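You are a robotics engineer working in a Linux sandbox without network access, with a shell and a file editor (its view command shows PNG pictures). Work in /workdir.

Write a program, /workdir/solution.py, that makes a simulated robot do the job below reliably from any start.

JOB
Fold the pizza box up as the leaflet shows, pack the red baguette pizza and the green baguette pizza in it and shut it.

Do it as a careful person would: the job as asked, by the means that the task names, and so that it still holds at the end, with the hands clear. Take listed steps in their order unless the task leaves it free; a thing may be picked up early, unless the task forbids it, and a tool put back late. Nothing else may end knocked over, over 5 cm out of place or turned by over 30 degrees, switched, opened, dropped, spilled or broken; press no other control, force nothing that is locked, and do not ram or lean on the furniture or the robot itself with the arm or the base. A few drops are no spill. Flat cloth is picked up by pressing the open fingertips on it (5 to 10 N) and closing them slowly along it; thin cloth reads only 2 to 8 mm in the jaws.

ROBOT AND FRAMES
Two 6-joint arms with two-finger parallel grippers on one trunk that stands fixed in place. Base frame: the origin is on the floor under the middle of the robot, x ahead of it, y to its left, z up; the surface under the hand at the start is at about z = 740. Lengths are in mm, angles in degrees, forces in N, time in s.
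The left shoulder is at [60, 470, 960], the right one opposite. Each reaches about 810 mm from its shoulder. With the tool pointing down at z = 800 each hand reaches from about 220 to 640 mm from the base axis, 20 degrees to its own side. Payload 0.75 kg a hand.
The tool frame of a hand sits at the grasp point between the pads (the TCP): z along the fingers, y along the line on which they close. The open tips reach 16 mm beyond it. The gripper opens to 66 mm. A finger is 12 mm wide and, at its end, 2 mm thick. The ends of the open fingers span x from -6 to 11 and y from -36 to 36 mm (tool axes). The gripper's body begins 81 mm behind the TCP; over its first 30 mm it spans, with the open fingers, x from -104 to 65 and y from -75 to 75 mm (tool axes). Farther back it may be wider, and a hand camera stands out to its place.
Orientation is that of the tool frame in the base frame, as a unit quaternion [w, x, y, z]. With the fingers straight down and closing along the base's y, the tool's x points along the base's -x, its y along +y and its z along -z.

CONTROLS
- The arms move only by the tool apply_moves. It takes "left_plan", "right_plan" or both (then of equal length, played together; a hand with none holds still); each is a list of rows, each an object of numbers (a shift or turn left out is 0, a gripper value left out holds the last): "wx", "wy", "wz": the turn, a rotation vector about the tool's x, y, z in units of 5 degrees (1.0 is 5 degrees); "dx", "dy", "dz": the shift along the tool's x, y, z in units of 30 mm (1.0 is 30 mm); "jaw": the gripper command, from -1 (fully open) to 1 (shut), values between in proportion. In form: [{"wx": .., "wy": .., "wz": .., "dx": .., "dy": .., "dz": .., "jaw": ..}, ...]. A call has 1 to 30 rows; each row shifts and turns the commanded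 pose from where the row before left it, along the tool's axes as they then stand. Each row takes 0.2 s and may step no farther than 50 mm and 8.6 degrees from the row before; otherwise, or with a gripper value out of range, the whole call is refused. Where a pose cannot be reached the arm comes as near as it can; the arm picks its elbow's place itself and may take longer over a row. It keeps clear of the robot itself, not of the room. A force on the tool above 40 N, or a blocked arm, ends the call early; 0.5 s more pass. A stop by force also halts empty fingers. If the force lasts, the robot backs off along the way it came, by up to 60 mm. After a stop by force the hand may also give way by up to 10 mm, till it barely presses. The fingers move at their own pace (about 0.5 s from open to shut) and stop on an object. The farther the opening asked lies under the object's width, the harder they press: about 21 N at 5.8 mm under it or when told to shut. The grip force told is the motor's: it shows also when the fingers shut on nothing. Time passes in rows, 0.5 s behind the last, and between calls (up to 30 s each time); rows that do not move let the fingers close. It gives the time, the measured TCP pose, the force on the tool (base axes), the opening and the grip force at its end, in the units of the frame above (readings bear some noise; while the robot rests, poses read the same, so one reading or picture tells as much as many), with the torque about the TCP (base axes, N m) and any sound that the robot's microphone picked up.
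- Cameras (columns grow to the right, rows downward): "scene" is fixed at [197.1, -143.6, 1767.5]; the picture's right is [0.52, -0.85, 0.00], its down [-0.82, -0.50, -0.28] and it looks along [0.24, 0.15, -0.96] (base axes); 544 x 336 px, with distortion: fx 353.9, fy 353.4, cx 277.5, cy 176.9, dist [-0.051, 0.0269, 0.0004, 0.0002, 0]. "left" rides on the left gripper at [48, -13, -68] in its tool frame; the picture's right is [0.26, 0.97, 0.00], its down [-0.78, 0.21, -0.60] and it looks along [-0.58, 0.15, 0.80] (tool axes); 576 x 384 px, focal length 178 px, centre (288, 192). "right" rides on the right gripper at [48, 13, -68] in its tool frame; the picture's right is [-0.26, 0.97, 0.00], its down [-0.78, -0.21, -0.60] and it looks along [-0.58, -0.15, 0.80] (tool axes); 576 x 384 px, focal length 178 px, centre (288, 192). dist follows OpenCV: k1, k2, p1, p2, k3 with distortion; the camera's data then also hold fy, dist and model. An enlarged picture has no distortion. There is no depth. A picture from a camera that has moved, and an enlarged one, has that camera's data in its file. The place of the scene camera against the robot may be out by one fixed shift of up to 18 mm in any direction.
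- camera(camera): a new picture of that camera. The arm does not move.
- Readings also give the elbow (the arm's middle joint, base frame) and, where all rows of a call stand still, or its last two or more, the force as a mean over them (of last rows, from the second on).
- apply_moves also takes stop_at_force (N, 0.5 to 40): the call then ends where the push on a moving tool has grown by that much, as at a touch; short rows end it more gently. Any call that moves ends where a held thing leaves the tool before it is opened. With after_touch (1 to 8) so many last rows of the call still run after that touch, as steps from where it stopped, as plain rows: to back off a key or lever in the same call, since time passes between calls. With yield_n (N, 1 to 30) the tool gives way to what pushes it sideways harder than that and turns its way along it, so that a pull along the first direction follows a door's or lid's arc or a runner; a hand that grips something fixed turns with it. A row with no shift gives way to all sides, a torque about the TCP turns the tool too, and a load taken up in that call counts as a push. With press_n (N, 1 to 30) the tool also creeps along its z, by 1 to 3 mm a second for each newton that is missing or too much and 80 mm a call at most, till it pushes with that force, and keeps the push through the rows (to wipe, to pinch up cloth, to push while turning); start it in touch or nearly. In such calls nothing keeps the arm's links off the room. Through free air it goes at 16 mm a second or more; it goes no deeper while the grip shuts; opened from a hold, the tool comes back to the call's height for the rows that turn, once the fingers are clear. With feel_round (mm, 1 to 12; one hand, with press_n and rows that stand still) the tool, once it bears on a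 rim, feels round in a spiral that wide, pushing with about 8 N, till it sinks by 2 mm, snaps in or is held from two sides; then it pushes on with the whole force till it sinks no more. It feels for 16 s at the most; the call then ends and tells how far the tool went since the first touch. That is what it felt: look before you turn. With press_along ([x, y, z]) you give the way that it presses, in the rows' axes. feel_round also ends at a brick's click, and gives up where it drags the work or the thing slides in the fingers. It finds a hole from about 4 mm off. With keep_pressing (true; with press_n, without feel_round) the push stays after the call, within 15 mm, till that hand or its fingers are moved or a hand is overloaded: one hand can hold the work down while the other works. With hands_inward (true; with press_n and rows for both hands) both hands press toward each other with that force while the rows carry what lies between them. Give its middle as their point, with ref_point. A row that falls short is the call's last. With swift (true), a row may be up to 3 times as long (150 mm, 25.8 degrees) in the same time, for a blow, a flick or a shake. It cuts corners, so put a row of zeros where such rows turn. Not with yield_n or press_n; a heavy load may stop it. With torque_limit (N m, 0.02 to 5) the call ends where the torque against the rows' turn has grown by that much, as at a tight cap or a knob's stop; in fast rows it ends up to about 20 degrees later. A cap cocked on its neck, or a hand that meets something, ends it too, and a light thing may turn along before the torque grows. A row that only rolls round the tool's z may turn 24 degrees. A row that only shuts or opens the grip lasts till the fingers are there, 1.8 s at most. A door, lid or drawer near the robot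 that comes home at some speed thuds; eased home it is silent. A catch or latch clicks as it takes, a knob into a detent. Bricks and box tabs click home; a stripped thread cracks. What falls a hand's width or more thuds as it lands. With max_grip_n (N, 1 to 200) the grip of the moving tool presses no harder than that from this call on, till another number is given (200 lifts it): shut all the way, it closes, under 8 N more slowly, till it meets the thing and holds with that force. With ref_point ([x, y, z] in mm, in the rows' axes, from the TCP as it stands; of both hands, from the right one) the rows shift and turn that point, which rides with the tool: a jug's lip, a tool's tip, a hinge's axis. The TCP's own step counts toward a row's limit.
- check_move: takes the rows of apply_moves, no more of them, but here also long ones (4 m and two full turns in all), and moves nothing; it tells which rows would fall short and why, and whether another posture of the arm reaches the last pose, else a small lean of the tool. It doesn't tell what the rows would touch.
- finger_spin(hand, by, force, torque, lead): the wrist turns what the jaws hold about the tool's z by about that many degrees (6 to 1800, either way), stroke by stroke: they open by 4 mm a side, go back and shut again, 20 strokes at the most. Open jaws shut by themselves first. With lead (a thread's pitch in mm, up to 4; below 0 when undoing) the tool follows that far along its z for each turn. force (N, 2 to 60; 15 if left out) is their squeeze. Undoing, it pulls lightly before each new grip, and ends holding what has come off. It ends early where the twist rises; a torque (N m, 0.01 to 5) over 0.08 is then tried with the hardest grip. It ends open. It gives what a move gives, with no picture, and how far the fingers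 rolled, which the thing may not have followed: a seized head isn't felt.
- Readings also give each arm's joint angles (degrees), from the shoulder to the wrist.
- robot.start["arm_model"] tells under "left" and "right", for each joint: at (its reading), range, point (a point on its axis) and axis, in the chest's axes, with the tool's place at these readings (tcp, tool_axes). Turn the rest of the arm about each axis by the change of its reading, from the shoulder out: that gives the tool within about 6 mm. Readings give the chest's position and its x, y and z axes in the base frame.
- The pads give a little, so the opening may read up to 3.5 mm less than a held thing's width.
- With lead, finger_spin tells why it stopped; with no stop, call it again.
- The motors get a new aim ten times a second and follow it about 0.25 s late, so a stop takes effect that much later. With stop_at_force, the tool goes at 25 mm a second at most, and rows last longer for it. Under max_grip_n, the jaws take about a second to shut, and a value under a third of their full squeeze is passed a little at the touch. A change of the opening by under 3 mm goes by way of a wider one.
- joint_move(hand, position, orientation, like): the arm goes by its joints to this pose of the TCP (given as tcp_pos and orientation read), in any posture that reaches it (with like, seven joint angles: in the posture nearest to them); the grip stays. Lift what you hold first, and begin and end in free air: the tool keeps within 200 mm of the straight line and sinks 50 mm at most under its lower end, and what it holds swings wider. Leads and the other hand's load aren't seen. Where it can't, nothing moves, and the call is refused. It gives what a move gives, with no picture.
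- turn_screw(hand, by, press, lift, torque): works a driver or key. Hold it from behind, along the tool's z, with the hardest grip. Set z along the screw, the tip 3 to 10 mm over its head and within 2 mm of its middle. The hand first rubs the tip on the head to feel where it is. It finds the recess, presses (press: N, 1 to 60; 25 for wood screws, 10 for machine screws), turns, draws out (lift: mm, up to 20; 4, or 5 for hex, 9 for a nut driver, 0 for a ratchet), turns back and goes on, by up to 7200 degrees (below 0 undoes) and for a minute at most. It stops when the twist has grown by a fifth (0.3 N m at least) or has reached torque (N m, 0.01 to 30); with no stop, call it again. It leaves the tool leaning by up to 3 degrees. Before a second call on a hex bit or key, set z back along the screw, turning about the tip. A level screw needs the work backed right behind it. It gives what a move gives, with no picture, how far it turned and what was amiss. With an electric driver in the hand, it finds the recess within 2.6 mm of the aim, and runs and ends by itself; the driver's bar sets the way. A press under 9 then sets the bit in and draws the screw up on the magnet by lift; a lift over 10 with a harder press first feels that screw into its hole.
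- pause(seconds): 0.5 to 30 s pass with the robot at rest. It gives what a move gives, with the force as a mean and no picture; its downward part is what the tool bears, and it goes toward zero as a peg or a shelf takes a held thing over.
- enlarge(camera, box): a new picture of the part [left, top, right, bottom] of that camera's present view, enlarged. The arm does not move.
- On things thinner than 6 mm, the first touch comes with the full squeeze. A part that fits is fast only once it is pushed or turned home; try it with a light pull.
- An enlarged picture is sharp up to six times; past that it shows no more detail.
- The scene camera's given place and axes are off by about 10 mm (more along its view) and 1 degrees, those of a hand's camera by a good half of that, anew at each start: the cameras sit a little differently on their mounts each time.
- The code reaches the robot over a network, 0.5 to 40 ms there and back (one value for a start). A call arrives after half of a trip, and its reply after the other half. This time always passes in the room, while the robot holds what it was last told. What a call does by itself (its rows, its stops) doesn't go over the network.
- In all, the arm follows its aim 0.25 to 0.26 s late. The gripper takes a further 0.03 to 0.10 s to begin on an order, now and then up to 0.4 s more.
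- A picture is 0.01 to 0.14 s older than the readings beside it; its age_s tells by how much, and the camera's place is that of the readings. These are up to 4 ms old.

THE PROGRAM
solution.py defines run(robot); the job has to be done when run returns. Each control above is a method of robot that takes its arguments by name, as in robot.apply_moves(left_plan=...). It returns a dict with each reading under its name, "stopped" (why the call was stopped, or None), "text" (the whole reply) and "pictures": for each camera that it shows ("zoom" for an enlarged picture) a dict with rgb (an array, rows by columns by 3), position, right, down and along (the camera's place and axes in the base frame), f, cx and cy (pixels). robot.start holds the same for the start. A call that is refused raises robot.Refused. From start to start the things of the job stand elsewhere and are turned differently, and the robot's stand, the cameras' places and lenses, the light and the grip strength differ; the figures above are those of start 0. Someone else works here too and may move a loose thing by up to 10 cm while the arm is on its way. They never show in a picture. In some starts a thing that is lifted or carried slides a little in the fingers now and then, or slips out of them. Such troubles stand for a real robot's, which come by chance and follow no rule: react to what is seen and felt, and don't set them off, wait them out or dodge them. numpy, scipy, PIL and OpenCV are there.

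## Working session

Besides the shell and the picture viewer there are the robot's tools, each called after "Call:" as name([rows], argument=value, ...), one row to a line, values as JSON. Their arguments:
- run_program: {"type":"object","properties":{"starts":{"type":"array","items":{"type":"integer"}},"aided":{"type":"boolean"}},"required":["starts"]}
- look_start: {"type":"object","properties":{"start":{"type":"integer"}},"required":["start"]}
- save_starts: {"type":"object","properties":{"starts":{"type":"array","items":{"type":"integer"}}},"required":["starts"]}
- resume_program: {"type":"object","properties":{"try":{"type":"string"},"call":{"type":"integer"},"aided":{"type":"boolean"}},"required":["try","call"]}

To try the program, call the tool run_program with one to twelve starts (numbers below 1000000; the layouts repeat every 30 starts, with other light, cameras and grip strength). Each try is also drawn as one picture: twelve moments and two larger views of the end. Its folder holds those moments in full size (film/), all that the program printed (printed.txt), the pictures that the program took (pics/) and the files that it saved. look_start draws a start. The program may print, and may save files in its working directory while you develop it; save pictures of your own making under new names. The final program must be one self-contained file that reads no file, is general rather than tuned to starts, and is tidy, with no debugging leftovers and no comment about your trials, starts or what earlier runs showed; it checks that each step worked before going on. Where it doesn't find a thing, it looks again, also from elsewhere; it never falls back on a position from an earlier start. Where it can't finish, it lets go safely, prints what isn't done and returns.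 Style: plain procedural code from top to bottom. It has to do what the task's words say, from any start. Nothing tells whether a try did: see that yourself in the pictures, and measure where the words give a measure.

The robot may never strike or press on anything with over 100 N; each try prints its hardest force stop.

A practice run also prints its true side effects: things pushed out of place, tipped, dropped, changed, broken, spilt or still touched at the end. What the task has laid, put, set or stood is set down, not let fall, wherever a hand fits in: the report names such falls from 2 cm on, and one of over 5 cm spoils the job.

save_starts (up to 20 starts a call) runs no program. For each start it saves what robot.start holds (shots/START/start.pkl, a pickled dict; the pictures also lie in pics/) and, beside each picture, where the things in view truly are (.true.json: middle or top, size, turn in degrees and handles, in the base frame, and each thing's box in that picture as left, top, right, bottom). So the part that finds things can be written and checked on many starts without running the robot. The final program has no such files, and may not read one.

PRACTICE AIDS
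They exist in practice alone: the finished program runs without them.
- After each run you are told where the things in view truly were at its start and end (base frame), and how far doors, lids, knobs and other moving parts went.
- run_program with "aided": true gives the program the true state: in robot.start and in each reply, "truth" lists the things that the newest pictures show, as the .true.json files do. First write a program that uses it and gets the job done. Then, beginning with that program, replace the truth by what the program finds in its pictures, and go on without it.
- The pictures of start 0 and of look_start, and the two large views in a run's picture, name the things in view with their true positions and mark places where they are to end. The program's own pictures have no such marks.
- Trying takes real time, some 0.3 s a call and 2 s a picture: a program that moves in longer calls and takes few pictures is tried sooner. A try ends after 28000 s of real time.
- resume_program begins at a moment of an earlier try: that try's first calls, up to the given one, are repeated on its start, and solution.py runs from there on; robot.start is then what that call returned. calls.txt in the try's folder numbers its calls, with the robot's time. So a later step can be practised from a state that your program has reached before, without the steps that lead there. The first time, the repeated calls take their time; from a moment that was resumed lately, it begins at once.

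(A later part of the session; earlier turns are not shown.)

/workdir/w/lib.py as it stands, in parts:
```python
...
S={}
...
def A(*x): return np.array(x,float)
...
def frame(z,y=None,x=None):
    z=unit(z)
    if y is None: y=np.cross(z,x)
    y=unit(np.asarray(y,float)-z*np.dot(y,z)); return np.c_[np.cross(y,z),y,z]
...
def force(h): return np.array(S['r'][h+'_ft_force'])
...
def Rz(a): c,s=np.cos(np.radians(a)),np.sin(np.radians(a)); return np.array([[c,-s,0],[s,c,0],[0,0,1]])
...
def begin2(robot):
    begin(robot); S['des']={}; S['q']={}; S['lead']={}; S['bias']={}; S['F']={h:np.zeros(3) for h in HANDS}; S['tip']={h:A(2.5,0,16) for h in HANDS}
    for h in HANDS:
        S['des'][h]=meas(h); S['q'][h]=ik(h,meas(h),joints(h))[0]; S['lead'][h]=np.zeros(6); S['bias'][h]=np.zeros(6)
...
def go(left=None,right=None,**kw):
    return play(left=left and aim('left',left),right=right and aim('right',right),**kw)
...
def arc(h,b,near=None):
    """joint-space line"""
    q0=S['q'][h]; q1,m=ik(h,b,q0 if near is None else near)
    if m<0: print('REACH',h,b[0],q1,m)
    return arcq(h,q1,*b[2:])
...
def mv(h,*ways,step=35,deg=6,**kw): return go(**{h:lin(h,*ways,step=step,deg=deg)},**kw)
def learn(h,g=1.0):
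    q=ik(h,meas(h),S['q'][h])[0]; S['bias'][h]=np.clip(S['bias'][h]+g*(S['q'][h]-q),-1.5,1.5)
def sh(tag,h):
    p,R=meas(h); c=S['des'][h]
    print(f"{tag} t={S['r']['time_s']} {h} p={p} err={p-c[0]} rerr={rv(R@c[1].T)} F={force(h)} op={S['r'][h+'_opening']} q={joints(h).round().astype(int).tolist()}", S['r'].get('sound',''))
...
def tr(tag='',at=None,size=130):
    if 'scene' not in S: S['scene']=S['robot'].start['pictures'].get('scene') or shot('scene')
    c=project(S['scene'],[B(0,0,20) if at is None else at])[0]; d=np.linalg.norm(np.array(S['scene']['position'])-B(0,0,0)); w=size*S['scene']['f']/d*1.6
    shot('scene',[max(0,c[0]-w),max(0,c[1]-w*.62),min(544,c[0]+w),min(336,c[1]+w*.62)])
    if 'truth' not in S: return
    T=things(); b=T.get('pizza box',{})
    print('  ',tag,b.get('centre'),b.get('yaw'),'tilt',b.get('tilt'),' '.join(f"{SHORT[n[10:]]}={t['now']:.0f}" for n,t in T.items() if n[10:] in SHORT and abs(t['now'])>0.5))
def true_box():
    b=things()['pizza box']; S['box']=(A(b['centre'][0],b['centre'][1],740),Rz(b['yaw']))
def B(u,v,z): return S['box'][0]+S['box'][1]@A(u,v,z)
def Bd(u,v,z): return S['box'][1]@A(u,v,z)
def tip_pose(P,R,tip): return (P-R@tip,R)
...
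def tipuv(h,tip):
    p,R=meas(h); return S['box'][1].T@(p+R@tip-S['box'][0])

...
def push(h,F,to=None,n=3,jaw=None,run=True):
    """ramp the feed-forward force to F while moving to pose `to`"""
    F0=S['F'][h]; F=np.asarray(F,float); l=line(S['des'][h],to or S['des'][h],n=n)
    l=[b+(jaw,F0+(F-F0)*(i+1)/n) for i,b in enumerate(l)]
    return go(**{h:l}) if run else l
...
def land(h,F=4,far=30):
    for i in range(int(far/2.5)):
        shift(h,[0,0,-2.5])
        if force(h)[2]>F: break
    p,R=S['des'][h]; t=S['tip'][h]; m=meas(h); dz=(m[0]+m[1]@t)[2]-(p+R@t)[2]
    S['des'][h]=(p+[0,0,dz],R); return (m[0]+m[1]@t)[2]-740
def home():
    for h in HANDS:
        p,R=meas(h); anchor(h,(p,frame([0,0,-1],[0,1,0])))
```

Call:
run_program(starts=[19], aided=true)

```text
start 19: the program ran to its end; ended at 72 s after 80 calls; force stops 0; side effects: pizza box front is still touched; picture: runs/015_start19/film.png
truly, at the start (base frame, mm): pizza box middle [433.0, 90.0, 741.0], turned 4.0 degrees; red baguette pizza middle [528.0, -293.0, 761.0], turned -67.0 degrees; pizza box inside top [433.0, 91.0, 743.0], turned 4.0 degrees; green baguette pizza middle [504.0, -229.0, 761.0], turned -72.0 degrees; pizza box left side middle [315.0, 81.0, 741.0], turned to 0.0 degrees (shut 90.0, open 0.0); pizza box left front ear middle [324.0, -41.0, 741.0], turned to -0.0 degrees (shut 90.0, open 0.0); pizza box left back ear middle [306.0, 203.0, 741.0], turned to 0.0 degrees (shut 90.0, open 0.0); pizza box front wall middle [442.0, -33.0, 741.0], turned to -0.0 degrees (shut 90.0, open 0.0); pizza box back wall middle [424.0, 213.0, 741.0], turned to -0.0 degrees (shut 90.0, open 0.0); pizza box wall top middle [444.0, -63.0, 741.0], turned to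 -0.0 degrees (shut 90.0, open 0.0); pizza box inner wall middle [446.0, -92.0, 741.0], turned to -0.0 degrees (shut 90.0, open 0.0); pizza box right side middle [551.0, 98.0, 741.0], turned to 0.0 degrees (shut 90.0, open 0.0); pizza box right front ear middle [560.0, -24.0, 741.0], turned to -0.0 degrees (shut 90.0, open 0.0); pizza box right back ear middle [542.0, 220.0, 741.0], turned to 0.0 degrees (shut 90.0, open 0.0); pizza box left lid wing middle [307.0, 326.0, 741.0], turned to 0.0 degrees (shut 90.0, open 0.0); pizza box lid middle [415.0, 330.0, 741.0], turned to 0.0 degrees (shut 90.0, open 0.0)
truly, at the end (base frame, mm): pizza box middle [435.0, 91.0, 742.0], turned 4.0 degrees; red baguette pizza middle [528.0, -293.0, 761.0], turned -67.0 degrees; pizza box inside top [435.0, 93.0, 743.0], turned 4.0 degrees; green baguette pizza middle [504.0, -229.0, 761.0], turned -72.0 degrees; pizza box front wall middle [444.0, -32.0, 741.0], turned to 0.2 degrees (shut 90.0, open 0.0); pizza box wall top middle [446.0, -61.0, 741.0], turned to 0.7 degrees (shut 90.0, open 0.0); pizza box inner wall middle [448.0, -91.0, 742.0], turned to -0.0 degrees (shut 90.0, open 0.0); pizza box left side middle [317.0, 83.0, 742.0], turned to 0.0 degrees (shut 90.0, open 0.0); pizza box left front ear middle [326.0, -39.0, 742.0], turned to 0.9 degrees (shut 90.0, open 0.0); pizza box right front ear middle [561.0, -23.0, 742.0], turned to 0.8 degrees (shut 90.0, open 0.0); pizza box left back ear middle [309.0, 205.0, 742.0], turned to -0.0 degrees (shut 90.0, open 0.0); pizza box right side middle [553.0, 100.0, 742.0], turned to -0.0 degrees (shut 90.0, open 0.0); pizza box back wall middle [427.0, 214.0, 742.0], turned to 0.0 degrees (shut 90.0, open 0.0); serving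 board middle [516.0, -261.0, 746.0], turned -70.0 degrees; pizza box left lid wing middle [311.0, 328.0, 742.0], turned to -0.0 degrees (shut 90.0, open 0.0); pizza box right back ear middle [544.0, 222.0, 742.0], turned to -0.0 degrees (shut 90.0, open 0.0)
truly, parts that move: pizza box left side turns from 90 (shut) to 0 (open) degrees: 0 at the start, 0 to 14.3 on the way, 0 at the end; pizza box left front ear turns from 90 (shut) to 0 (open) degrees: -0 at the start, -0 to 5.1 on the way, 0.9 at the end; pizza box left back ear turns from 90 (shut) to 0 (open) degrees: 0 at the start, 0 to 0 on the way, -0 at the end; pizza box front wall turns from 90 (shut) to 0 (open) degrees: -0 at the start, -0.1 to 6.1 on the way, 0.2 at the end; pizza box back wall turns from 90 (shut) to 0 (open) degrees: -0 at the start, -2.3 to -0 on the way, 0 at the end; pizza box wall top turns from 90 (shut) to 0 (open) degrees: -0 at the start, -0 to 0.7 on the way, 0.7 at the end; pizza box inner wall turns from 90 (shut) to 0 (open) degrees: -0 at the start, -0 to -0 on the way, -0 at the end; pizza box right side turns from 90 (shut) to 0 (open) degrees: 0 at the start, 0 to 0 on the way, -0 at the end
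hold t=10.7 right p=[440.9 -37.2 760.2] err=[-0.9 -1.4  0.1] rerr=[-0.2  0.7 -0. ] F=[-2.1 -3.5 29.3] op=66.0 q=[42, 51, 71, 27, 46, -69] 
    [434.0, 91.0, 741.0] 4.0 tilt 0 
12 touch 0.32414160351447663 [-157.   -17.1    0.2] [-1.3  3.8  9.7]
  in [-143.7  -20.     0.3] [-6.9  2.6  3.6]
  in [-143.5  -20.1    0.3] [-8.7  2.9  2.2]
  up [-143.4  -20.1    0.8] [-6.5  0.8 -1.3]    [434.0, 91.0, 742.0] 4.0 tilt 0 T=1
  up [-143.3  -20.     1.9] [-6.   0.5 -3.4]    [434.0, 91.0, 742.0] 4.0 tilt 0 L=1 T=1
  up [-143.3  -20.8    6.3] [-7.  -2.9 -1.4]    [434.0, 91.0, 742.0] 4.0 tilt 0 L=2 T=1 B=-1
   free [434.0, 91.0, 742.0] 4.0 tilt 0 T=1 L=1
    [434.0, 91.0, 742.0] 4.0 tilt 0 T=1 L=1
30 touch 0.7343198648253519 [-156.6  -17.4    0.6] [-0.4  2.9  5.2]
  in [-143.8  -20.3    0.9] [-6.5  4.1  5. ]
  in [-143.7  -20.4    1. ] [-7.6  2.7  1.8]
  up [-143.6  -20.3    1.5] [-5.8  0.  -3. ]    [434.0, 91.0, 742.0] 4.0 tilt 0 L=1 T=1
  up [-143.1  -20.2    3.2] [-5.6  0.8 -2.6]    [434.0, 91.0, 742.0] 4.0 tilt 0 L=3 T=1 B=-1
  up [-125.5  -15.4   12.2] [ 1.4  0.1 -0.7]    [434.0, 91.0, 742.0] 4.0 tilt 0 T=1 L=1 RF=1 B=-1
   free [434.0, 91.0, 742.0] 4.0 tilt 0 T=1 L=1 RF=1 B=-1
    [434.0, 91.0, 742.0] 4.0 tilt 0 T=1 L=1 RF=1 B=-1
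5 touch -0.04160103858066577 [-155.5  -20.2   -0.1] [-1.5 -0.9 10.1]
  in [-141.2  -20.2   -0.1] [-6.7  3.6  5.4]
  in [-141.   -20.2   -0.1] [-7.7  3.7  1.6]
  up [-141.   -20.1   -0.1] [-7.3  2.1 -0.5]    [435.0, 91.0, 742.0] 4.0 tilt 0 L=1 T=1 RF=1
  up [-141.2  -20.1    1.2] [-6.4  0.2 -2.6]    [435.0, 91.0, 742.0] 4.0 tilt 0 L=2 T=1 RF=1
  up [-140.8  -19.9    5.1] [-5.8 -0.8 -3.6]    [435.0, 91.0, 743.0] 4.0 tilt 1 F=1 L=6 T=1 RF=1 B=-1
  up [-140.4  -20.     8.3] [-6.2 -0.4 -4.4]    [435.0, 91.0, 744.0] 4.0 tilt 1 F=1 L=8 T=1 LF=1 RF=1 B=-2
  up [-140.   -20.1   12.5] [-5.7 -0.6 -5. ]    [435.0, 91.0, 747.0] 4.0 tilt 3 F=3 L=11 T=1 LF=2 RF=3 B=-2
  up [-139.3  -21.1   20. ] [-6.1 -2.7 -6.2]    [435.0, 91.0, 752.0] 4.0 tilt 6 F=6 L=14 T=1 LF=5 RF=6 B=-2
   free [435.0, 91.0, 742.0] 4.0 tilt 0 T=1 LF=1 RF=1
```

```bash
cd /workdir; ls; ls w runs; cat w/lib.py
```

```text
__pycache__
pics
runs
shots
solution.py
start0
w
runs:
003_start2
004_start29
005_start0
006_start0
007_start7
008_start7
009_start19
010_start22
011_start5
012_start13
013_start13
014_start5
015_start19

w:
e1.py
e2.py
e3.py
e4.py
e5.py
geo.py
lib.py
m0.png
m1.png
m2.png
mk.sh
mont.py
plot.py
rect0.png
t.png
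t1.py
t2.png
t2.py
t3.py
tile.py
import numpy as np, cv2, pickle
from scipy.spatial.transform import Rotation as Rot
np.set_printoptions(precision=1,suppress=True,linewidth=200)
S={}
HANDS=('left','right')
def A(*x): return np.array(x,float)
def unit(v): v=np.asarray(v,float); return v/np.linalg.norm(v)
def R_of(q): return Rot.from_quat([q[1],q[2],q[3],q[0]]).as_matrix()
def rot(axis,deg): return Rot.from_rotvec(unit(axis)*np.radians(deg)).as_matrix()
def rv(R): return np.degrees(Rot.from_matrix(R).as_rotvec())
def frame(z,y=None,x=None):
    z=unit(z)
    if y is None: y=np.cross(z,x)
    y=unit(np.asarray(y,float)-z*np.dot(y,z)); return np.c_[np.cross(y,z),y,z]
def jaw_of(mm): return float(np.clip(1-mm/33.0,-1,1))
def begin(robot):
    S['robot']=robot; S['r']=robot.start; S['cmd']={}; S['jaw']={}
    for h in HANDS: S['cmd'][h]=meas(h); S['jaw'][h]=S['r'][h+'_opening']
def meas(h): return np.array(S['r'][h+'_tcp_pos'],float),R_of(S['r'][h+'_orientation'])
def force(h): return np.array(S['r'][h+'_ft_force'])
def line(a,b,step=40,deg=8,n=None):
    w=rv(a[1].T@b[1])
    if n is None: n=max(1,int(np.ceil(max(np.linalg.norm(b[0]-a[0])/step,np.linalg.norm(w)/deg))))
    return [(a[0]+(b[0]-a[0])*t,a[1]@Rot.from_rotvec(np.radians(w)*t).as_matrix()) for t in np.arange(1,n+1)/n]
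def rows_of(a,poses):
    out=[]
    for b in poses:
        d=a[1].T@(b[0]-a[0])/30; w=rv(a[1].T@b[1])/5
        row=dict(dx=float(d[0]),dy=float(d[1]),dz=float(d[2]),wx=float(w[0]),wy=float(w[1]),wz=float(w[2]))
        if len(b)>2 and b[2] is not None: row['jaw']=jaw_of(b[2])
        out.append(row); a=b
    return out
def play(left=None,right=None,**kw):
    P={h:list(p) for h,p in (('left',left),('right',right)) if p}
    n=max(len(p) for p in P.values())
    for h in P: P[h]+= [P[h][-1][:2]]*(n-len(P[h]))
    for i in range(0,n,30):
        args={h+'_plan':rows_of(S['cmd'][h],P[h][i:i+30]) for h in P}
        r=S['robot'].apply_moves(**args,**kw); S['r']=r
        for h in P: S['cmd'][h]=P[h][i:i+30][-1][:2]
        S.setdefault('log',[]).append(({h:S['cmd'][h] for h in P},{k:v for k,v in r.items() if k not in ('pictures','text','truth')}))
        for l in r['text'].split('\n'):
            if 'short' in l or 'sound' in l or 'click' in l or 'heard' in l: print('   TEXT',l[:260])
        if r['stopped']:
            print('STOP',r['stopped'])
            for h in P: S['cmd'][h]=meas(h)
            break
    return r
def path(h,*ways,step=40,deg=8):
    out=[]; a=S['cmd'][h]
    for b in ways:
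        l=line(a,b,step,deg)
        if len(b)>2: l[0]=l[0]+(b[2],)
        out+=l; a=b
    return out
def move(h,*ways,step=40,deg=8,**kw): return play(**{h:path(h,*ways,step=step,deg=deg)},**kw)
def grip(h,mm,**kw): return play(**{h:[S['cmd'][h][:2]+(mm,)]},**kw)
def show(tag,h):
    p,R=meas(h); c=S['cmd'][h]
    print(f"{tag} t={S['r']['time_s']} {h} p={p} err={p-c[0]} rerr={rv(R@c[1].T)} F={force(h)} T={S['r'][h+'_wrist_torque']} op={S['r'][h+'_opening']} ff={S['r'][h+'_finger_force']}")
def shot(cam,box=None):
    r=S['robot'].camera(camera=cam) if box is None else S['robot'].enlarge(camera=cam,box=[int(b) for b in box])
    if 'truth' in r: S['truth']=r['truth']
    return r['pictures'][cam if box is None else 'zoom']
def project(pic,P):
    q=(np.atleast_2d(P)-np.array(pic['position']))@np.array([pic['right'],pic['down'],pic['along']]).T
    x,y=q[:,0]/q[:,2],q[:,1]/q[:,2]
    if pic.get('dist') is not None:
        k1,k2,p1,p2,k3=pic['dist']; r2=x*x+y*y; g=1+k1*r2+k2*r2*r2+k3*r2**3
        x,y=x*g+2*p1*x*y+p2*(r2+2*x*x),y*g+p1*(r2+2*y*y)+2*p2*x*y
    return np.c_[pic['f']*x+pic['cx'],pic.get('fy',pic['f'])*y+pic['cy']]
SIDE={'left':-1.0,'right':1.0}
LIM=np.array([[-175,175],[-104,70],[2,178],[-175,175],[-105,126],[-175,175]],float)
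def Rz(a): c,s=np.cos(np.radians(a)),np.sin(np.radians(a)); return np.array([[c,-s,0],[s,c,0],[0,0,1]])
def Ry(a): c,s=np.cos(np.radians(a)),np.sin(np.radians(a)); return np.array([[c,0,s],[0,1,0],[-s,0,c]])
def Rx(a): c,s=np.cos(np.radians(a)),np.sin(np.radians(a)); return np.array([[1,0,0],[0,c,-s],[0,s,c]])
def shoulder(h): return A(60,-470*SIDE[h],960)
def joints(h,r=None):
    j=(r or S['r'])[h+'_joint angles']; s=SIDE[h]
    return A(s*j[0],j[1],j[3],s*j[4],j[5],s*j[6])
def fk(h,q,full=False):
    R1=Rz(q[0])@Ry(q[1]); e=shoulder(h)+R1@A(60,0,300); R2=R1@Ry(q[2]); w=e+R2[:,2]*300
    R=R2@Rz(q[3])@Ry(q[4])@Rz(q[5])
    return (w+R[:,2]*199.7,R,e,w) if full else (w+R[:,2]*199.7,R)
def ik(h,pose,near=None):
    """joint angles and the margin to the nearest limit (deg); negative margin: out of reach"""
    p,R=pose[:2]; d=p-R[:,2]*199.7-shoulder(h)
    q0=np.degrees(np.arctan2(d[1],d[0])); r=np.hypot(d[0],d[1]); L=np.hypot(r,d[2]); a=np.hypot(60,300); off=np.degrees(np.arctan2(60,300))
    c=(L*L-a*a-300**2)/(2*a*300); bend=np.degrees(np.arccos(np.clip(c,-1,1)))
    q1=np.degrees(np.arctan2(r,d[2])-np.arctan2(300*np.sin(np.radians(bend)),a+300*np.cos(np.radians(bend))))-off
    q2=bend+off; M=(Rz(q0)@Ry(q1+q2)).T@R
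    best=None
    for s in (1,-1):
        q4=s*np.degrees(np.arccos(np.clip(M[2,2],-1,1))); q3=np.degrees(np.arctan2(s*M[1,2],s*M[0,2])); q5=np.degrees(np.arctan2(s*M[2,1],-s*M[2,0]))
        q=A(q0,q1,q2,q3,q4,q5)
        if near is not None:
            cost=np.abs(q-near).sum()
        else: cost=abs(q3)
        cost+=20*(np.maximum(LIM[:,0]+8-q,0)+np.maximum(q-LIM[:,1]+8,0))[3:].sum()
        if best is None or cost<best[0]: best=cost,q
    q=best[1]; m=min((q-LIM[:,0]).min(),(LIM[:,1]-q).min(),(605.9-L))
    return q,m
DEAD=A(0.25,0.56,0.47,0.15,0.12,0.38)
def sag(h,q):
    p,R,e,w=fk(h,q,True); n=Rz(q[0])@A(0,1,0); g=A(0,0,-1); cm=w+R[:,2]*90
    return A(0,np.cross(cm-shoulder(h),g)@n/400*0.95,np.cross(cm-e,g)@n/300*0.55,np.cross(cm-w,g)@unit(w-e)/90*0.65,np.cross(cm-w,g)@(Rz(q[0])@Ry(q[1]+q[2])@Rz(q[3])@A(0,1,0))/90*0.35,0)
def begin2(robot):
    begin(robot); S['des']={}; S['q']={}; S['lead']={}; S['bias']={}; S['F']={h:np.zeros(3) for h in HANDS}; S['tip']={h:A(2.5,0,16) for h in HANDS}
    for h in HANDS:
        S['des'][h]=meas(h); S['q'][h]=ik(h,meas(h),joints(h))[0]; S['lead'][h]=np.zeros(6); S['bias'][h]=np.zeros(6)
def aim(h,poses):
    out=[]
    for b in poses:
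        q,m=ik(h,b,S['q'][h])
        if m<0: raise Exception(f'REACH {h} {b[0]} {q} {m}')
        S['lead'][h]=np.clip(S['lead'][h]+4*(q-S['q'][h]),-DEAD,DEAD); S['q'][h]=q; S['des'][h]=b[:2]
        if len(b)>3: S['F'][h]=b[3]
        dq=np.degrees(jac(h,q,S['tip'][h])[:3].T@S['F'][h]/KJ) if S['F'][h].any() else 0
        out.append(fk(h,q+S['lead'][h]+S['bias'][h]-sag(h,q)+dq)+tuple(b[2:3]))
    return out
def go(left=None,right=None,**kw):
    return play(left=left and aim('left',left),right=right and aim('right',right),**kw)
def lin(h,*ways,step=35,deg=6):
    out=[]; a=S['des'][h]
    for b in ways:
        l=line(a,b,step,deg)
        if len(b)>2: l[0]=l[0]+(b[2],)
        out+=l; a=b
    return out
def arc(h,b,near=None):
    """joint-space line"""
    q0=S['q'][h]; q1,m=ik(h,b,q0 if near is None else near)
    if m<0: print('REACH',h,b[0],q1,m)
    return arcq(h,q1,*b[2:])
def arcq(h,q1,jaw=None):
    n=1; q0=S['q'][h]
    while True:
        l=[fk(h,q0+(q1-q0)*t) for t in np.arange(0,n+1)/n]
        if all(np.linalg.norm(a[0]-c[0])<36 and np.linalg.norm(rv(a[1].T@c[1]))<6 for a,c in zip(l,l[1:])) and abs(q1-q0).max()/n<9: break
        n+=1
    l=l[1:]
    if jaw is not None: l[0]=l[0]+(jaw,)
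    return l
def mv(h,*ways,step=35,deg=6,**kw): return go(**{h:lin(h,*ways,step=step,deg=deg)},**kw)
def learn(h,g=1.0):
    q=ik(h,meas(h),S['q'][h])[0]; S['bias'][h]=np.clip(S['bias'][h]+g*(S['q'][h]-q),-1.5,1.5)
def sh(tag,h):
    p,R=meas(h); c=S['des'][h]
    print(f"{tag} t={S['r']['time_s']} {h} p={p} err={p-c[0]} rerr={rv(R@c[1].T)} F={force(h)} op={S['r'][h+'_opening']} q={joints(h).round().astype(int).tolist()}", S['r'].get('sound',''))
SHORT={'left side':'L','right side':'R','left front ear':'LF','right front ear':'RF','left back ear':'LB','right back ear':'RB','front wall':'F','wall top':'T','inner wall':'I','back wall':'B','lid':'lid','left lid wing':'LW','right lid wing':'RW','lid flap':'flap'}
def things():
    t=S['truth']; return {x['name']:x for x in (t['things'] if isinstance(t,dict) else t)}
def tr(tag='',at=None,size=130):
    if 'scene' not in S: S['scene']=S['robot'].start['pictures'].get('scene') or shot('scene')
    c=project(S['scene'],[B(0,0,20) if at is None else at])[0]; d=np.linalg.norm(np.array(S['scene']['position'])-B(0,0,0)); w=size*S['scene']['f']/d*1.6
    shot('scene',[max(0,c[0]-w),max(0,c[1]-w*.62),min(544,c[0]+w),min(336,c[1]+w*.62)])
    if 'truth' not in S: return
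    T=things(); b=T.get('pizza box',{})
    print('  ',tag,b.get('centre'),b.get('yaw'),'tilt',b.get('tilt'),' '.join(f"{SHORT[n[10:]]}={t['now']:.0f}" for n,t in T.items() if n[10:] in SHORT and abs(t['now'])>0.5))
def true_box():
    b=things()['pizza box']; S['box']=(A(b['centre'][0],b['centre'][1],740),Rz(b['yaw']))
def B(u,v,z): return S['box'][0]+S['box'][1]@A(u,v,z)
def Bd(u,v,z): return S['box'][1]@A(u,v,z)
def tip_pose(P,R,tip): return (P-R@tip,R)
def shift(h,d,step=35,**kw):
    p,R=S['des'][h]; return mv(h,(p+np.asarray(d,float),R),step=step,**kw)
def press(h,F,d=(0,0,-1),far=40):
    d=unit(d); gone=0
    while gone<far:
        f=-force(h)@d
        if f>F*0.85: return True
        s=float(np.clip((F-f)/1.5,1,4)); shift(h,d*s); gone+=s
    return False
def tipuv(h,tip):
    p,R=meas(h); return S['box'][1].T@(p+R@tip-S['box'][0])

def savelog(): pickle.dump(S.get('log'),open('log.pkl','wb'))
def jac(h,q,tip=A(0,0,0)):
    p,R=fk(h,q); p=p+R@tip; J=np.zeros((6,6))
    for k in range(6):
        d=q.copy(); d[k]+=0.01; a,Q=fk(h,d); J[:3,k]=(a+Q@tip-p)/np.radians(0.01)/1000; J[3:,k]=rv(Q@R.T)/0.01
    return J
KJ=A(79,246,240,54,86,17)
def anchor(h,pose,near=None):
    q,m=ik(h,pose,near); s=SIDE[h]; x,y,z,w=Rot.from_matrix(pose[1]).as_quat()
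    S['r']=S['robot'].joint_move(hand=h,position=[float(v) for v in pose[0]],orientation=[float(w),float(x),float(y),float(z)],like=[float(v) for v in (s*q[0],q[1],0,q[2],s*q[3],q[4],s*q[5])])
    S['cmd'][h]=pose[:2]; S['des'][h]=pose[:2]; S['q'][h]=q; S['lead'][h]=np.zeros(6)
def run(robot):
    try: main(robot)
    except Exception as e:
        import traceback; print(traceback.format_exc()[-600:])
    finally: savelog()

def push(h,F,to=None,n=3,jaw=None,run=True):
    """ramp the feed-forward force to F while moving to pose `to`"""
    F0=S['F'][h]; F=np.asarray(F,float); l=line(S['des'][h],to or S['des'][h],n=n)
    l=[b+(jaw,F0+(F-F0)*(i+1)/n) for i,b in enumerate(l)]
    return go(**{h:l}) if run else l
def seat(h):
    """take the measured place as the desired one"""
    S['des'][h]=(meas(h)[0],S['des'][h][1])
def land(h,F=4,far=30):
    for i in range(int(far/2.5)):
        shift(h,[0,0,-2.5])
        if force(h)[2]>F: break
    p,R=S['des'][h]; t=S['tip'][h]; m=meas(h); dz=(m[0]+m[1]@t)[2]-(p+R@t)[2]
    S['des'][h]=(p+[0,0,dz],R); return (m[0]+m[1]@t)[2]-740
def home():
    for h in HANDS:
        p,R=meas(h); anchor(h,(p,frame([0,0,-1],[0,1,0])))
```

```bash
cd /workdir; cat w/e3.py; cat w/mk.sh; cat w/tile.py; cat w/geo.py; ls start0/pics
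```

```text
def main(robot):
    begin2(robot); S['truth']=robot.start['truth']; true_box(); home()
    Rh=frame(Bd(0,0.45,-1),y=Bd(1,0,0))
    if Rh[2,0]>0: Rh=Rh@Rz(180)
    hold=lambda z: tip_pose(B(0,-125,z),Rh,A(6,0,16))
    go(right=arc('right',hold(80)))
    mv('right',hold(12)); learn('right'); land('right'); push('right',[0,0,-25],n=4); sh('hold','right')
    for tilt in (12,30,5):
        tr(); true_box()
        Rl=frame(Bd(np.tan(np.radians(tilt)),0,-1),x=Bd(0,-1,0))
        sg=-np.sign(Rl[:,1]@Bd(1,0,0)); tip=A(2.5,sg*33,16); S['tip']['left']=tip
        L=lambda u,z: tip_pose(B(u,-20,z),Rl,tip)
        go(left=arc('left',L(-156,60)))
        mv('left',L(-156,10)); learn('left'); z0=land('left')
        push('left',[0,0,-4]); print(tilt,'touch',z0,tipuv('left',tip),force('left'))
        push('left',Bd(6,0,-3),L(-144,z0),n=6); print('  in',tipuv('left',tip),force('left'))
        shot('left',[100,60,460,300])
        push('left',Bd(6,0,0),n=3); print('  in',tipuv('left',tip),force('left'))
        u0=tipuv('left',tip)[0]
        for a in (2,5,10,15,20,30):
            c,s=np.cos(np.radians(a)),np.sin(np.radians(a))
            push('left',Bd(6*c,0,1.5),L(u0+53*(1-c),z0+53*s),n=4); print('  up',tipuv('left',tip),force('left'),end=''); tr('',B(-130,-20,0),70)
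            if a==10: shot('left',[100,60,460,300])
            if a>=10 and things()['pizza box left side']['now']<3: break
        push('left',[0,0,0]); shift('left',Bd(-25,0,0)); tr('free')
        if things()['pizza box left side']['now']>3: break
        shift('left',Bd(0,0,40))
#!/bin/bash
cd /workdir; cat w/lib.py "$@" > solution.py; python3 -m py_compile solution.py
import sys,cv2,numpy as np
# tile.py out ncol scale files...
out,nc,sc=sys.argv[1],int(sys.argv[2]),float(sys.argv[3])
ims=[cv2.imread(f) for f in sys.argv[4:]]
h=max(i.shape[0] for i in ims); w=max(i.shape[1] for i in ims)
o=[]
for f,i in zip(sys.argv[4:],ims):
    c=np.zeros((h,w,3),np.uint8); c[:i.shape[0],:i.shape[1]]=i
    c=cv2.resize(c,None,fx=sc,fy=sc,interpolation=cv2.INTER_CUBIC if sc>1 else cv2.INTER_AREA)
    cv2.putText(c,f.split('/')[-1][:-4],(3,12),0,0.4,(0,255,255),1); o.append(c)
while len(o)%nc: o.append(np.zeros_like(o[0]))
cv2.imwrite(out,np.vstack([np.hstack(o[i:i+nc]) for i in range(0,len(o),nc)]))
import json, numpy as np, collections
acc=collections.defaultdict(list)
poses={}
for s in range(30):
    T={}
    for c in ['scene','left','right']:
        for t in json.load(open(f'shots/{s}/pics/000_{c}.true.json'))['things']: T[t['name']]=t
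    b=T['pizza box']; c=np.array(b['centre'][:2])
    yaw=np.radians(b['yaw'])
    if 'pizza box left side' in T and 'pizza box right side' in T:
        d=np.array(T['pizza box right side']['centre'])-T['pizza box left side']['centre']; y2=np.arctan2(d[1],d[0]); yaw=(yaw+y2*2)/3
    R=np.array([[np.cos(yaw),-np.sin(yaw)],[np.sin(yaw),np.cos(yaw)]])
    for n,t in T.items():
        if n.startswith('pizza box '):
            for k in ('centre','pivot','top'):
                if k in t: acc[n,k].append(np.r_[R.T@(np.array(t[k][:2])-c),t[k][2]])
            if 'handles' in t: acc[n,'handle'].append(np.r_[R.T@(np.array(t['handles'][0][:2])-c),0])
            if 'axis' in t: acc[n,'axis'].append(np.r_[R.T@np.array(t['axis'][:2]),0])
    if 'red napkin' in T: print(s,T['red napkin']['centre'],end='; ')
print()
for k in sorted(acc): print(k,len(acc[k]),np.round(np.mean(acc[k],0),1),np.round(np.std(acc[k],0),1))
000_left.json
000_left.png
000_right.json
000_right.png
000_scene.json
000_scene.png
```

View /workdir/start0/pics/000_scene.png

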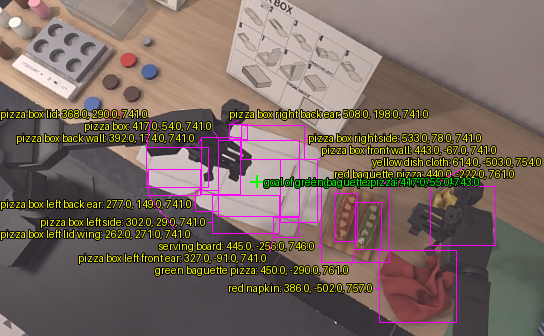

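```bash
cd /workdir; ls runs/015_start19 runs/015_start19/*/ pics; cat shots/19/pics/000_scene.true.json | head -c 5000
```

```text
pics:

runs/015_start19:
calls.txt
film
film.png
log.pkl
pics
printed.txt
solution.py

runs/015_start19/film/:
00_0s.png
01_6s.png
02_15s.png
03_20s.png
04_26s.png
05_36s.png
06_47s.png
07_53s.png
08_58s.png
09_64s.png
10_69s.png
11_72s.png

runs/015_start19/pics/:
000_left.json
000_left.png
000_right.json
000_right.png
000_scene.json
000_scene.png
010_zoom.json
010_zoom.png
021_zoom.json
021_zoom.png
024_zoom.json
024_zoom.png
027_zoom.json
027_zoom.png
029_zoom.json
029_zoom.png
030_zoom.json
030_zoom.png
033_zoom.json
033_zoom.png
035_zoom.json
035_zoom.png
046_zoom.json
046_zoom.png
049_zoom.json
049_zoom.png
052_zoom.json
052_zoom.png
054_zoom.json
054_zoom.png
055_zoom.json
055_zoom.png
058_zoom.json
058_zoom.png
060_zoom.json
060_zoom.png
071_zoom.json
071_zoom.png
074_zoom.json
074_zoom.png
077_zoom.json
077_zoom.png
079_zoom.json
079_zoom.png
080_zoom.json
080_zoom.png
082_zoom.json
082_zoom.png
084_zoom.json
084_zoom.png
087_zoom.json
087_zoom.png
090_zoom.json
090_zoom.png
{"time_s": 0.0, "things": [{"name": "pizza box", "centre": [433.0, 90.0, 741.0], "size": [183.0, 193.0, 3.0], "yaw": 4.0, "tilt": 0, "foot_top_z": [740.0, 743.0], "box": [185, 180, 296, 271]}, {"name": "red baguette pizza", "centre": [528.0, -293.0, 761.0], "size": [43.0, 142.0, 18.0], "yaw": -67.0, "tilt": 0, "foot_top_z": [752.0, 769.0], "box": [343, 100, 391, 131]}, {"name": "pizza box inside", "top": [433.0, 91.0, 743.0], "size": [156.0, 156.0], "yaw": 4.0}, {"name": "green baguette pizza", "centre": [504.0, -229.0, 761.0], "size": [43.0, 142.0, 18.0], "yaw": -72.0, "tilt": 0, "foot_top_z": [752.0, 769.0], "box": [326, 115, 373, 157]}, {"name": "pizza box left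 side", "centre": [315.0, 81.0, 741.0], "moves": "turns", "axis": [-0.07, 1.0, 0.0], "pivot": [342.0, 83.0, 741.0], "now": 0.0, "shut_open": [90.0, 0.0], "box": [220, 231, 307, 292]}, {"name": "pizza box left front ear", "centre": [324.0, -41.0, 741.0], "handles": [[336.0, -63.0, 741.0]], "moves": "turns", "axis": [-1.0, -0.07, 0.0], "pivot": [321.0, -12.0, 741.0], "now": -0.0, "shut_open": [90.0, 0.0], "box": [296, 220, 327, 249]}, {"name": "pizza box left back ear", "centre": [306.0, 203.0, 741.0], "handles": [[315.0, 227.0, 741.0]], "moves": "turns", "axis": [1.0, 0.07, 0.0], "pivot": [308.0, 174.0, 741.0], "now": 0.0, "shut_open": [90.0, 0.0], "box": [196, 272, 230, 301]}, {"name": "pizza box front wall", "centre": [442.0, -33.0, 741.0], "moves": "turns", "axis": [-1.0, -0.07, 0.0], "pivot": [440.0, -7.0, 741.0], "now": -0.0, "shut_open": [90.0, 0.0], "box": [268, 156, 317, 230]}, {"name": "pizza box back wall", "centre": [424.0, 213.0, 741.0], "moves": "turns", "axis": [1.0, 0.07, 0.0], "pivot": [426.0, 186.0, 741.0], "now": -0.0, "shut_open": [90.0, 0.0], "box": [163, 202, 219, 283]}, {"name": "pizza box wall top", "centre": [444.0, -63.0, 741.0], "moves": "turns", "axis": [-1.0, -0.07, 0.0], "pivot": [444.0, -60.0, 741.0], "now": -0.0, "shut_open": [90.0, 0.0], "box": [282, 161, 319, 218]}, {"name": "pizza box inner wall", "centre": [446.0, -92.0, 741.0], "handles": [[448.0, -111.0, 741.0]], "moves": "turns", "axis": [-1.0, -0.07, 0.0], "pivot": [444.0, -66.0, 741.0], "now": -0.0, "shut_open": [90.0, 0.0], "box": [281, 148, 337, 216]}, {"name": "pizza box right side", "centre": [551.0, 98.0, 741.0], "moves": "turns", "axis": [0.07, -1.0, 0.0], "pivot": [524.0, 96.0, 741.0], "now": 0.0, "shut_open": [90.0, 0.0], "box": [177, 162, 221, 201]}, {"name": "pizza box right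 front ear", "centre": [560.0, -24.0, 741.0], "handles": [[557.0, -47.0, 741.0]], "moves": "turns", "axis": [-1.0, -0.07, 0.0], "pivot": [558.0, 5.0, 741.0], "now": -0.0, "shut_open": [90.0, 0.0], "box": [264, 142, 278, 156]}, {"name": "pizza box right back ear", "centre": [542.0, 220.0, 741.0], "handles": [[536.0, 243.0, 741.0]], "moves": "turns", "axis": [1.0, 0.07, 0.0], "pivot": [544.0, 191.0, 741.0], "now": 0.0, "shut_open": [90.0, 0.0], "box": [155, 184, 185, 212]}, {"name": "pizza box left lid wing", "centre": [307.0, 326.0, 741.0], "handles": [[290.0, 337.0, 741.0]], "moves": "turns", "axis": [-0.07, 1.0, 0.0], "pivot": [328.0, 324.0, 741.0], "now": 0.0, "shut_open": [90.0, 0.0], "box": [160, 282, 194, 324]}, {"name": "pizza box lid", "centre": [415.0, 330.0, 741.0], "moves": "turns", "axis": [1.0, 0.07, 0.0], "pivot": [422.0, 239.0, 741.0], "now": 0.0, "shut_open": [90.0, 0.0], "box": [88, 213, 196, 306]}]}
```

```bash
cd /workdir; cat > w/e6.py <<'EOF'
def main(robot):
    begin2(robot); S['truth']=robot.start['truth']; true_box(); home()
    Rh=frame(Bd(-0.2,0.8,-1),y=Bd(1,0,0))
    if Rh[2,0]>0: Rh=Rh@Rz(180)
    hold=lambda z: tip_pose(B(10,-75,z),Rh,A(6,0,16))
    go(right=arc('right',hold(80)+(0,)))
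    mv('right',hold(14)); learn('right'); land('right'); push('right',[0,0,-25],n=4); sh('hold','right')
    tilt=5
    tr(); true_box()
    Rl=frame(Bd(np.tan(np.radians(tilt)),0,-1),x=Bd(0,-1,0))
    sg=-np.sign(Rl[:,1]@Bd(1,0,0)); tip=A(2.5,sg*33,16); S['tip']['left']=tip
    L=lambda u,z: tip_pose(B(u,40,z),Rl,tip)
    go(left=arc('left',L(-156,60)))
    mv('left',L(-156,10)); learn('left'); z0=land('left')
    push('left',[0,0,-4]); print(tilt,'touch',z0,tipuv('left',tip),force('left'))
    push('left',Bd(6,0,-3),L(-144,z0),n=6); print('  in',tipuv('left',tip),force('left'))
    push('left',Bd(6,0,0),n=3); print('  in',tipuv('left',tip),force('left'))
    u0=tipuv('left',tip)[0]
    for a in (5,15,30,42):
        c,s=np.cos(np.radians(a)),np.sin(np.radians(a))
        push('left',Bd(6*c,0,1.5),L(u0+53*(1-c),z0+53*s),n=4); print('  up',tipuv('left',tip),force('left'),end=''); tr('',B(-100,0,0),100)
    push('left',[0,0,0],n=2)
    for a in (60,90,110,130,150):
        c,s=np.cos(np.radians(a)),np.sin(np.radians(a))
        if a<=90: mv('left',L(u0+53*(1-c),z0+35),step=8)
        else: mv('left',L(u0+53,z0+35),L(u0+53-40*c,z0+40*s),step=8)
        print('  fold',tipuv('left',tip),force('left'),end=''); tr('',B(-100,0,0),100)
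        mv('left',L(u0+53,z0+35),L(u0-5,z0+30),step=10) if a>90 else mv('left',L(u0-5,z0+12),step=8)
        tr('free',B(-100,0,0),100)
    robot.pause(seconds=20); tr('later')
EOF
w/mk.sh w/e6.py
```

```text
(no output)
```

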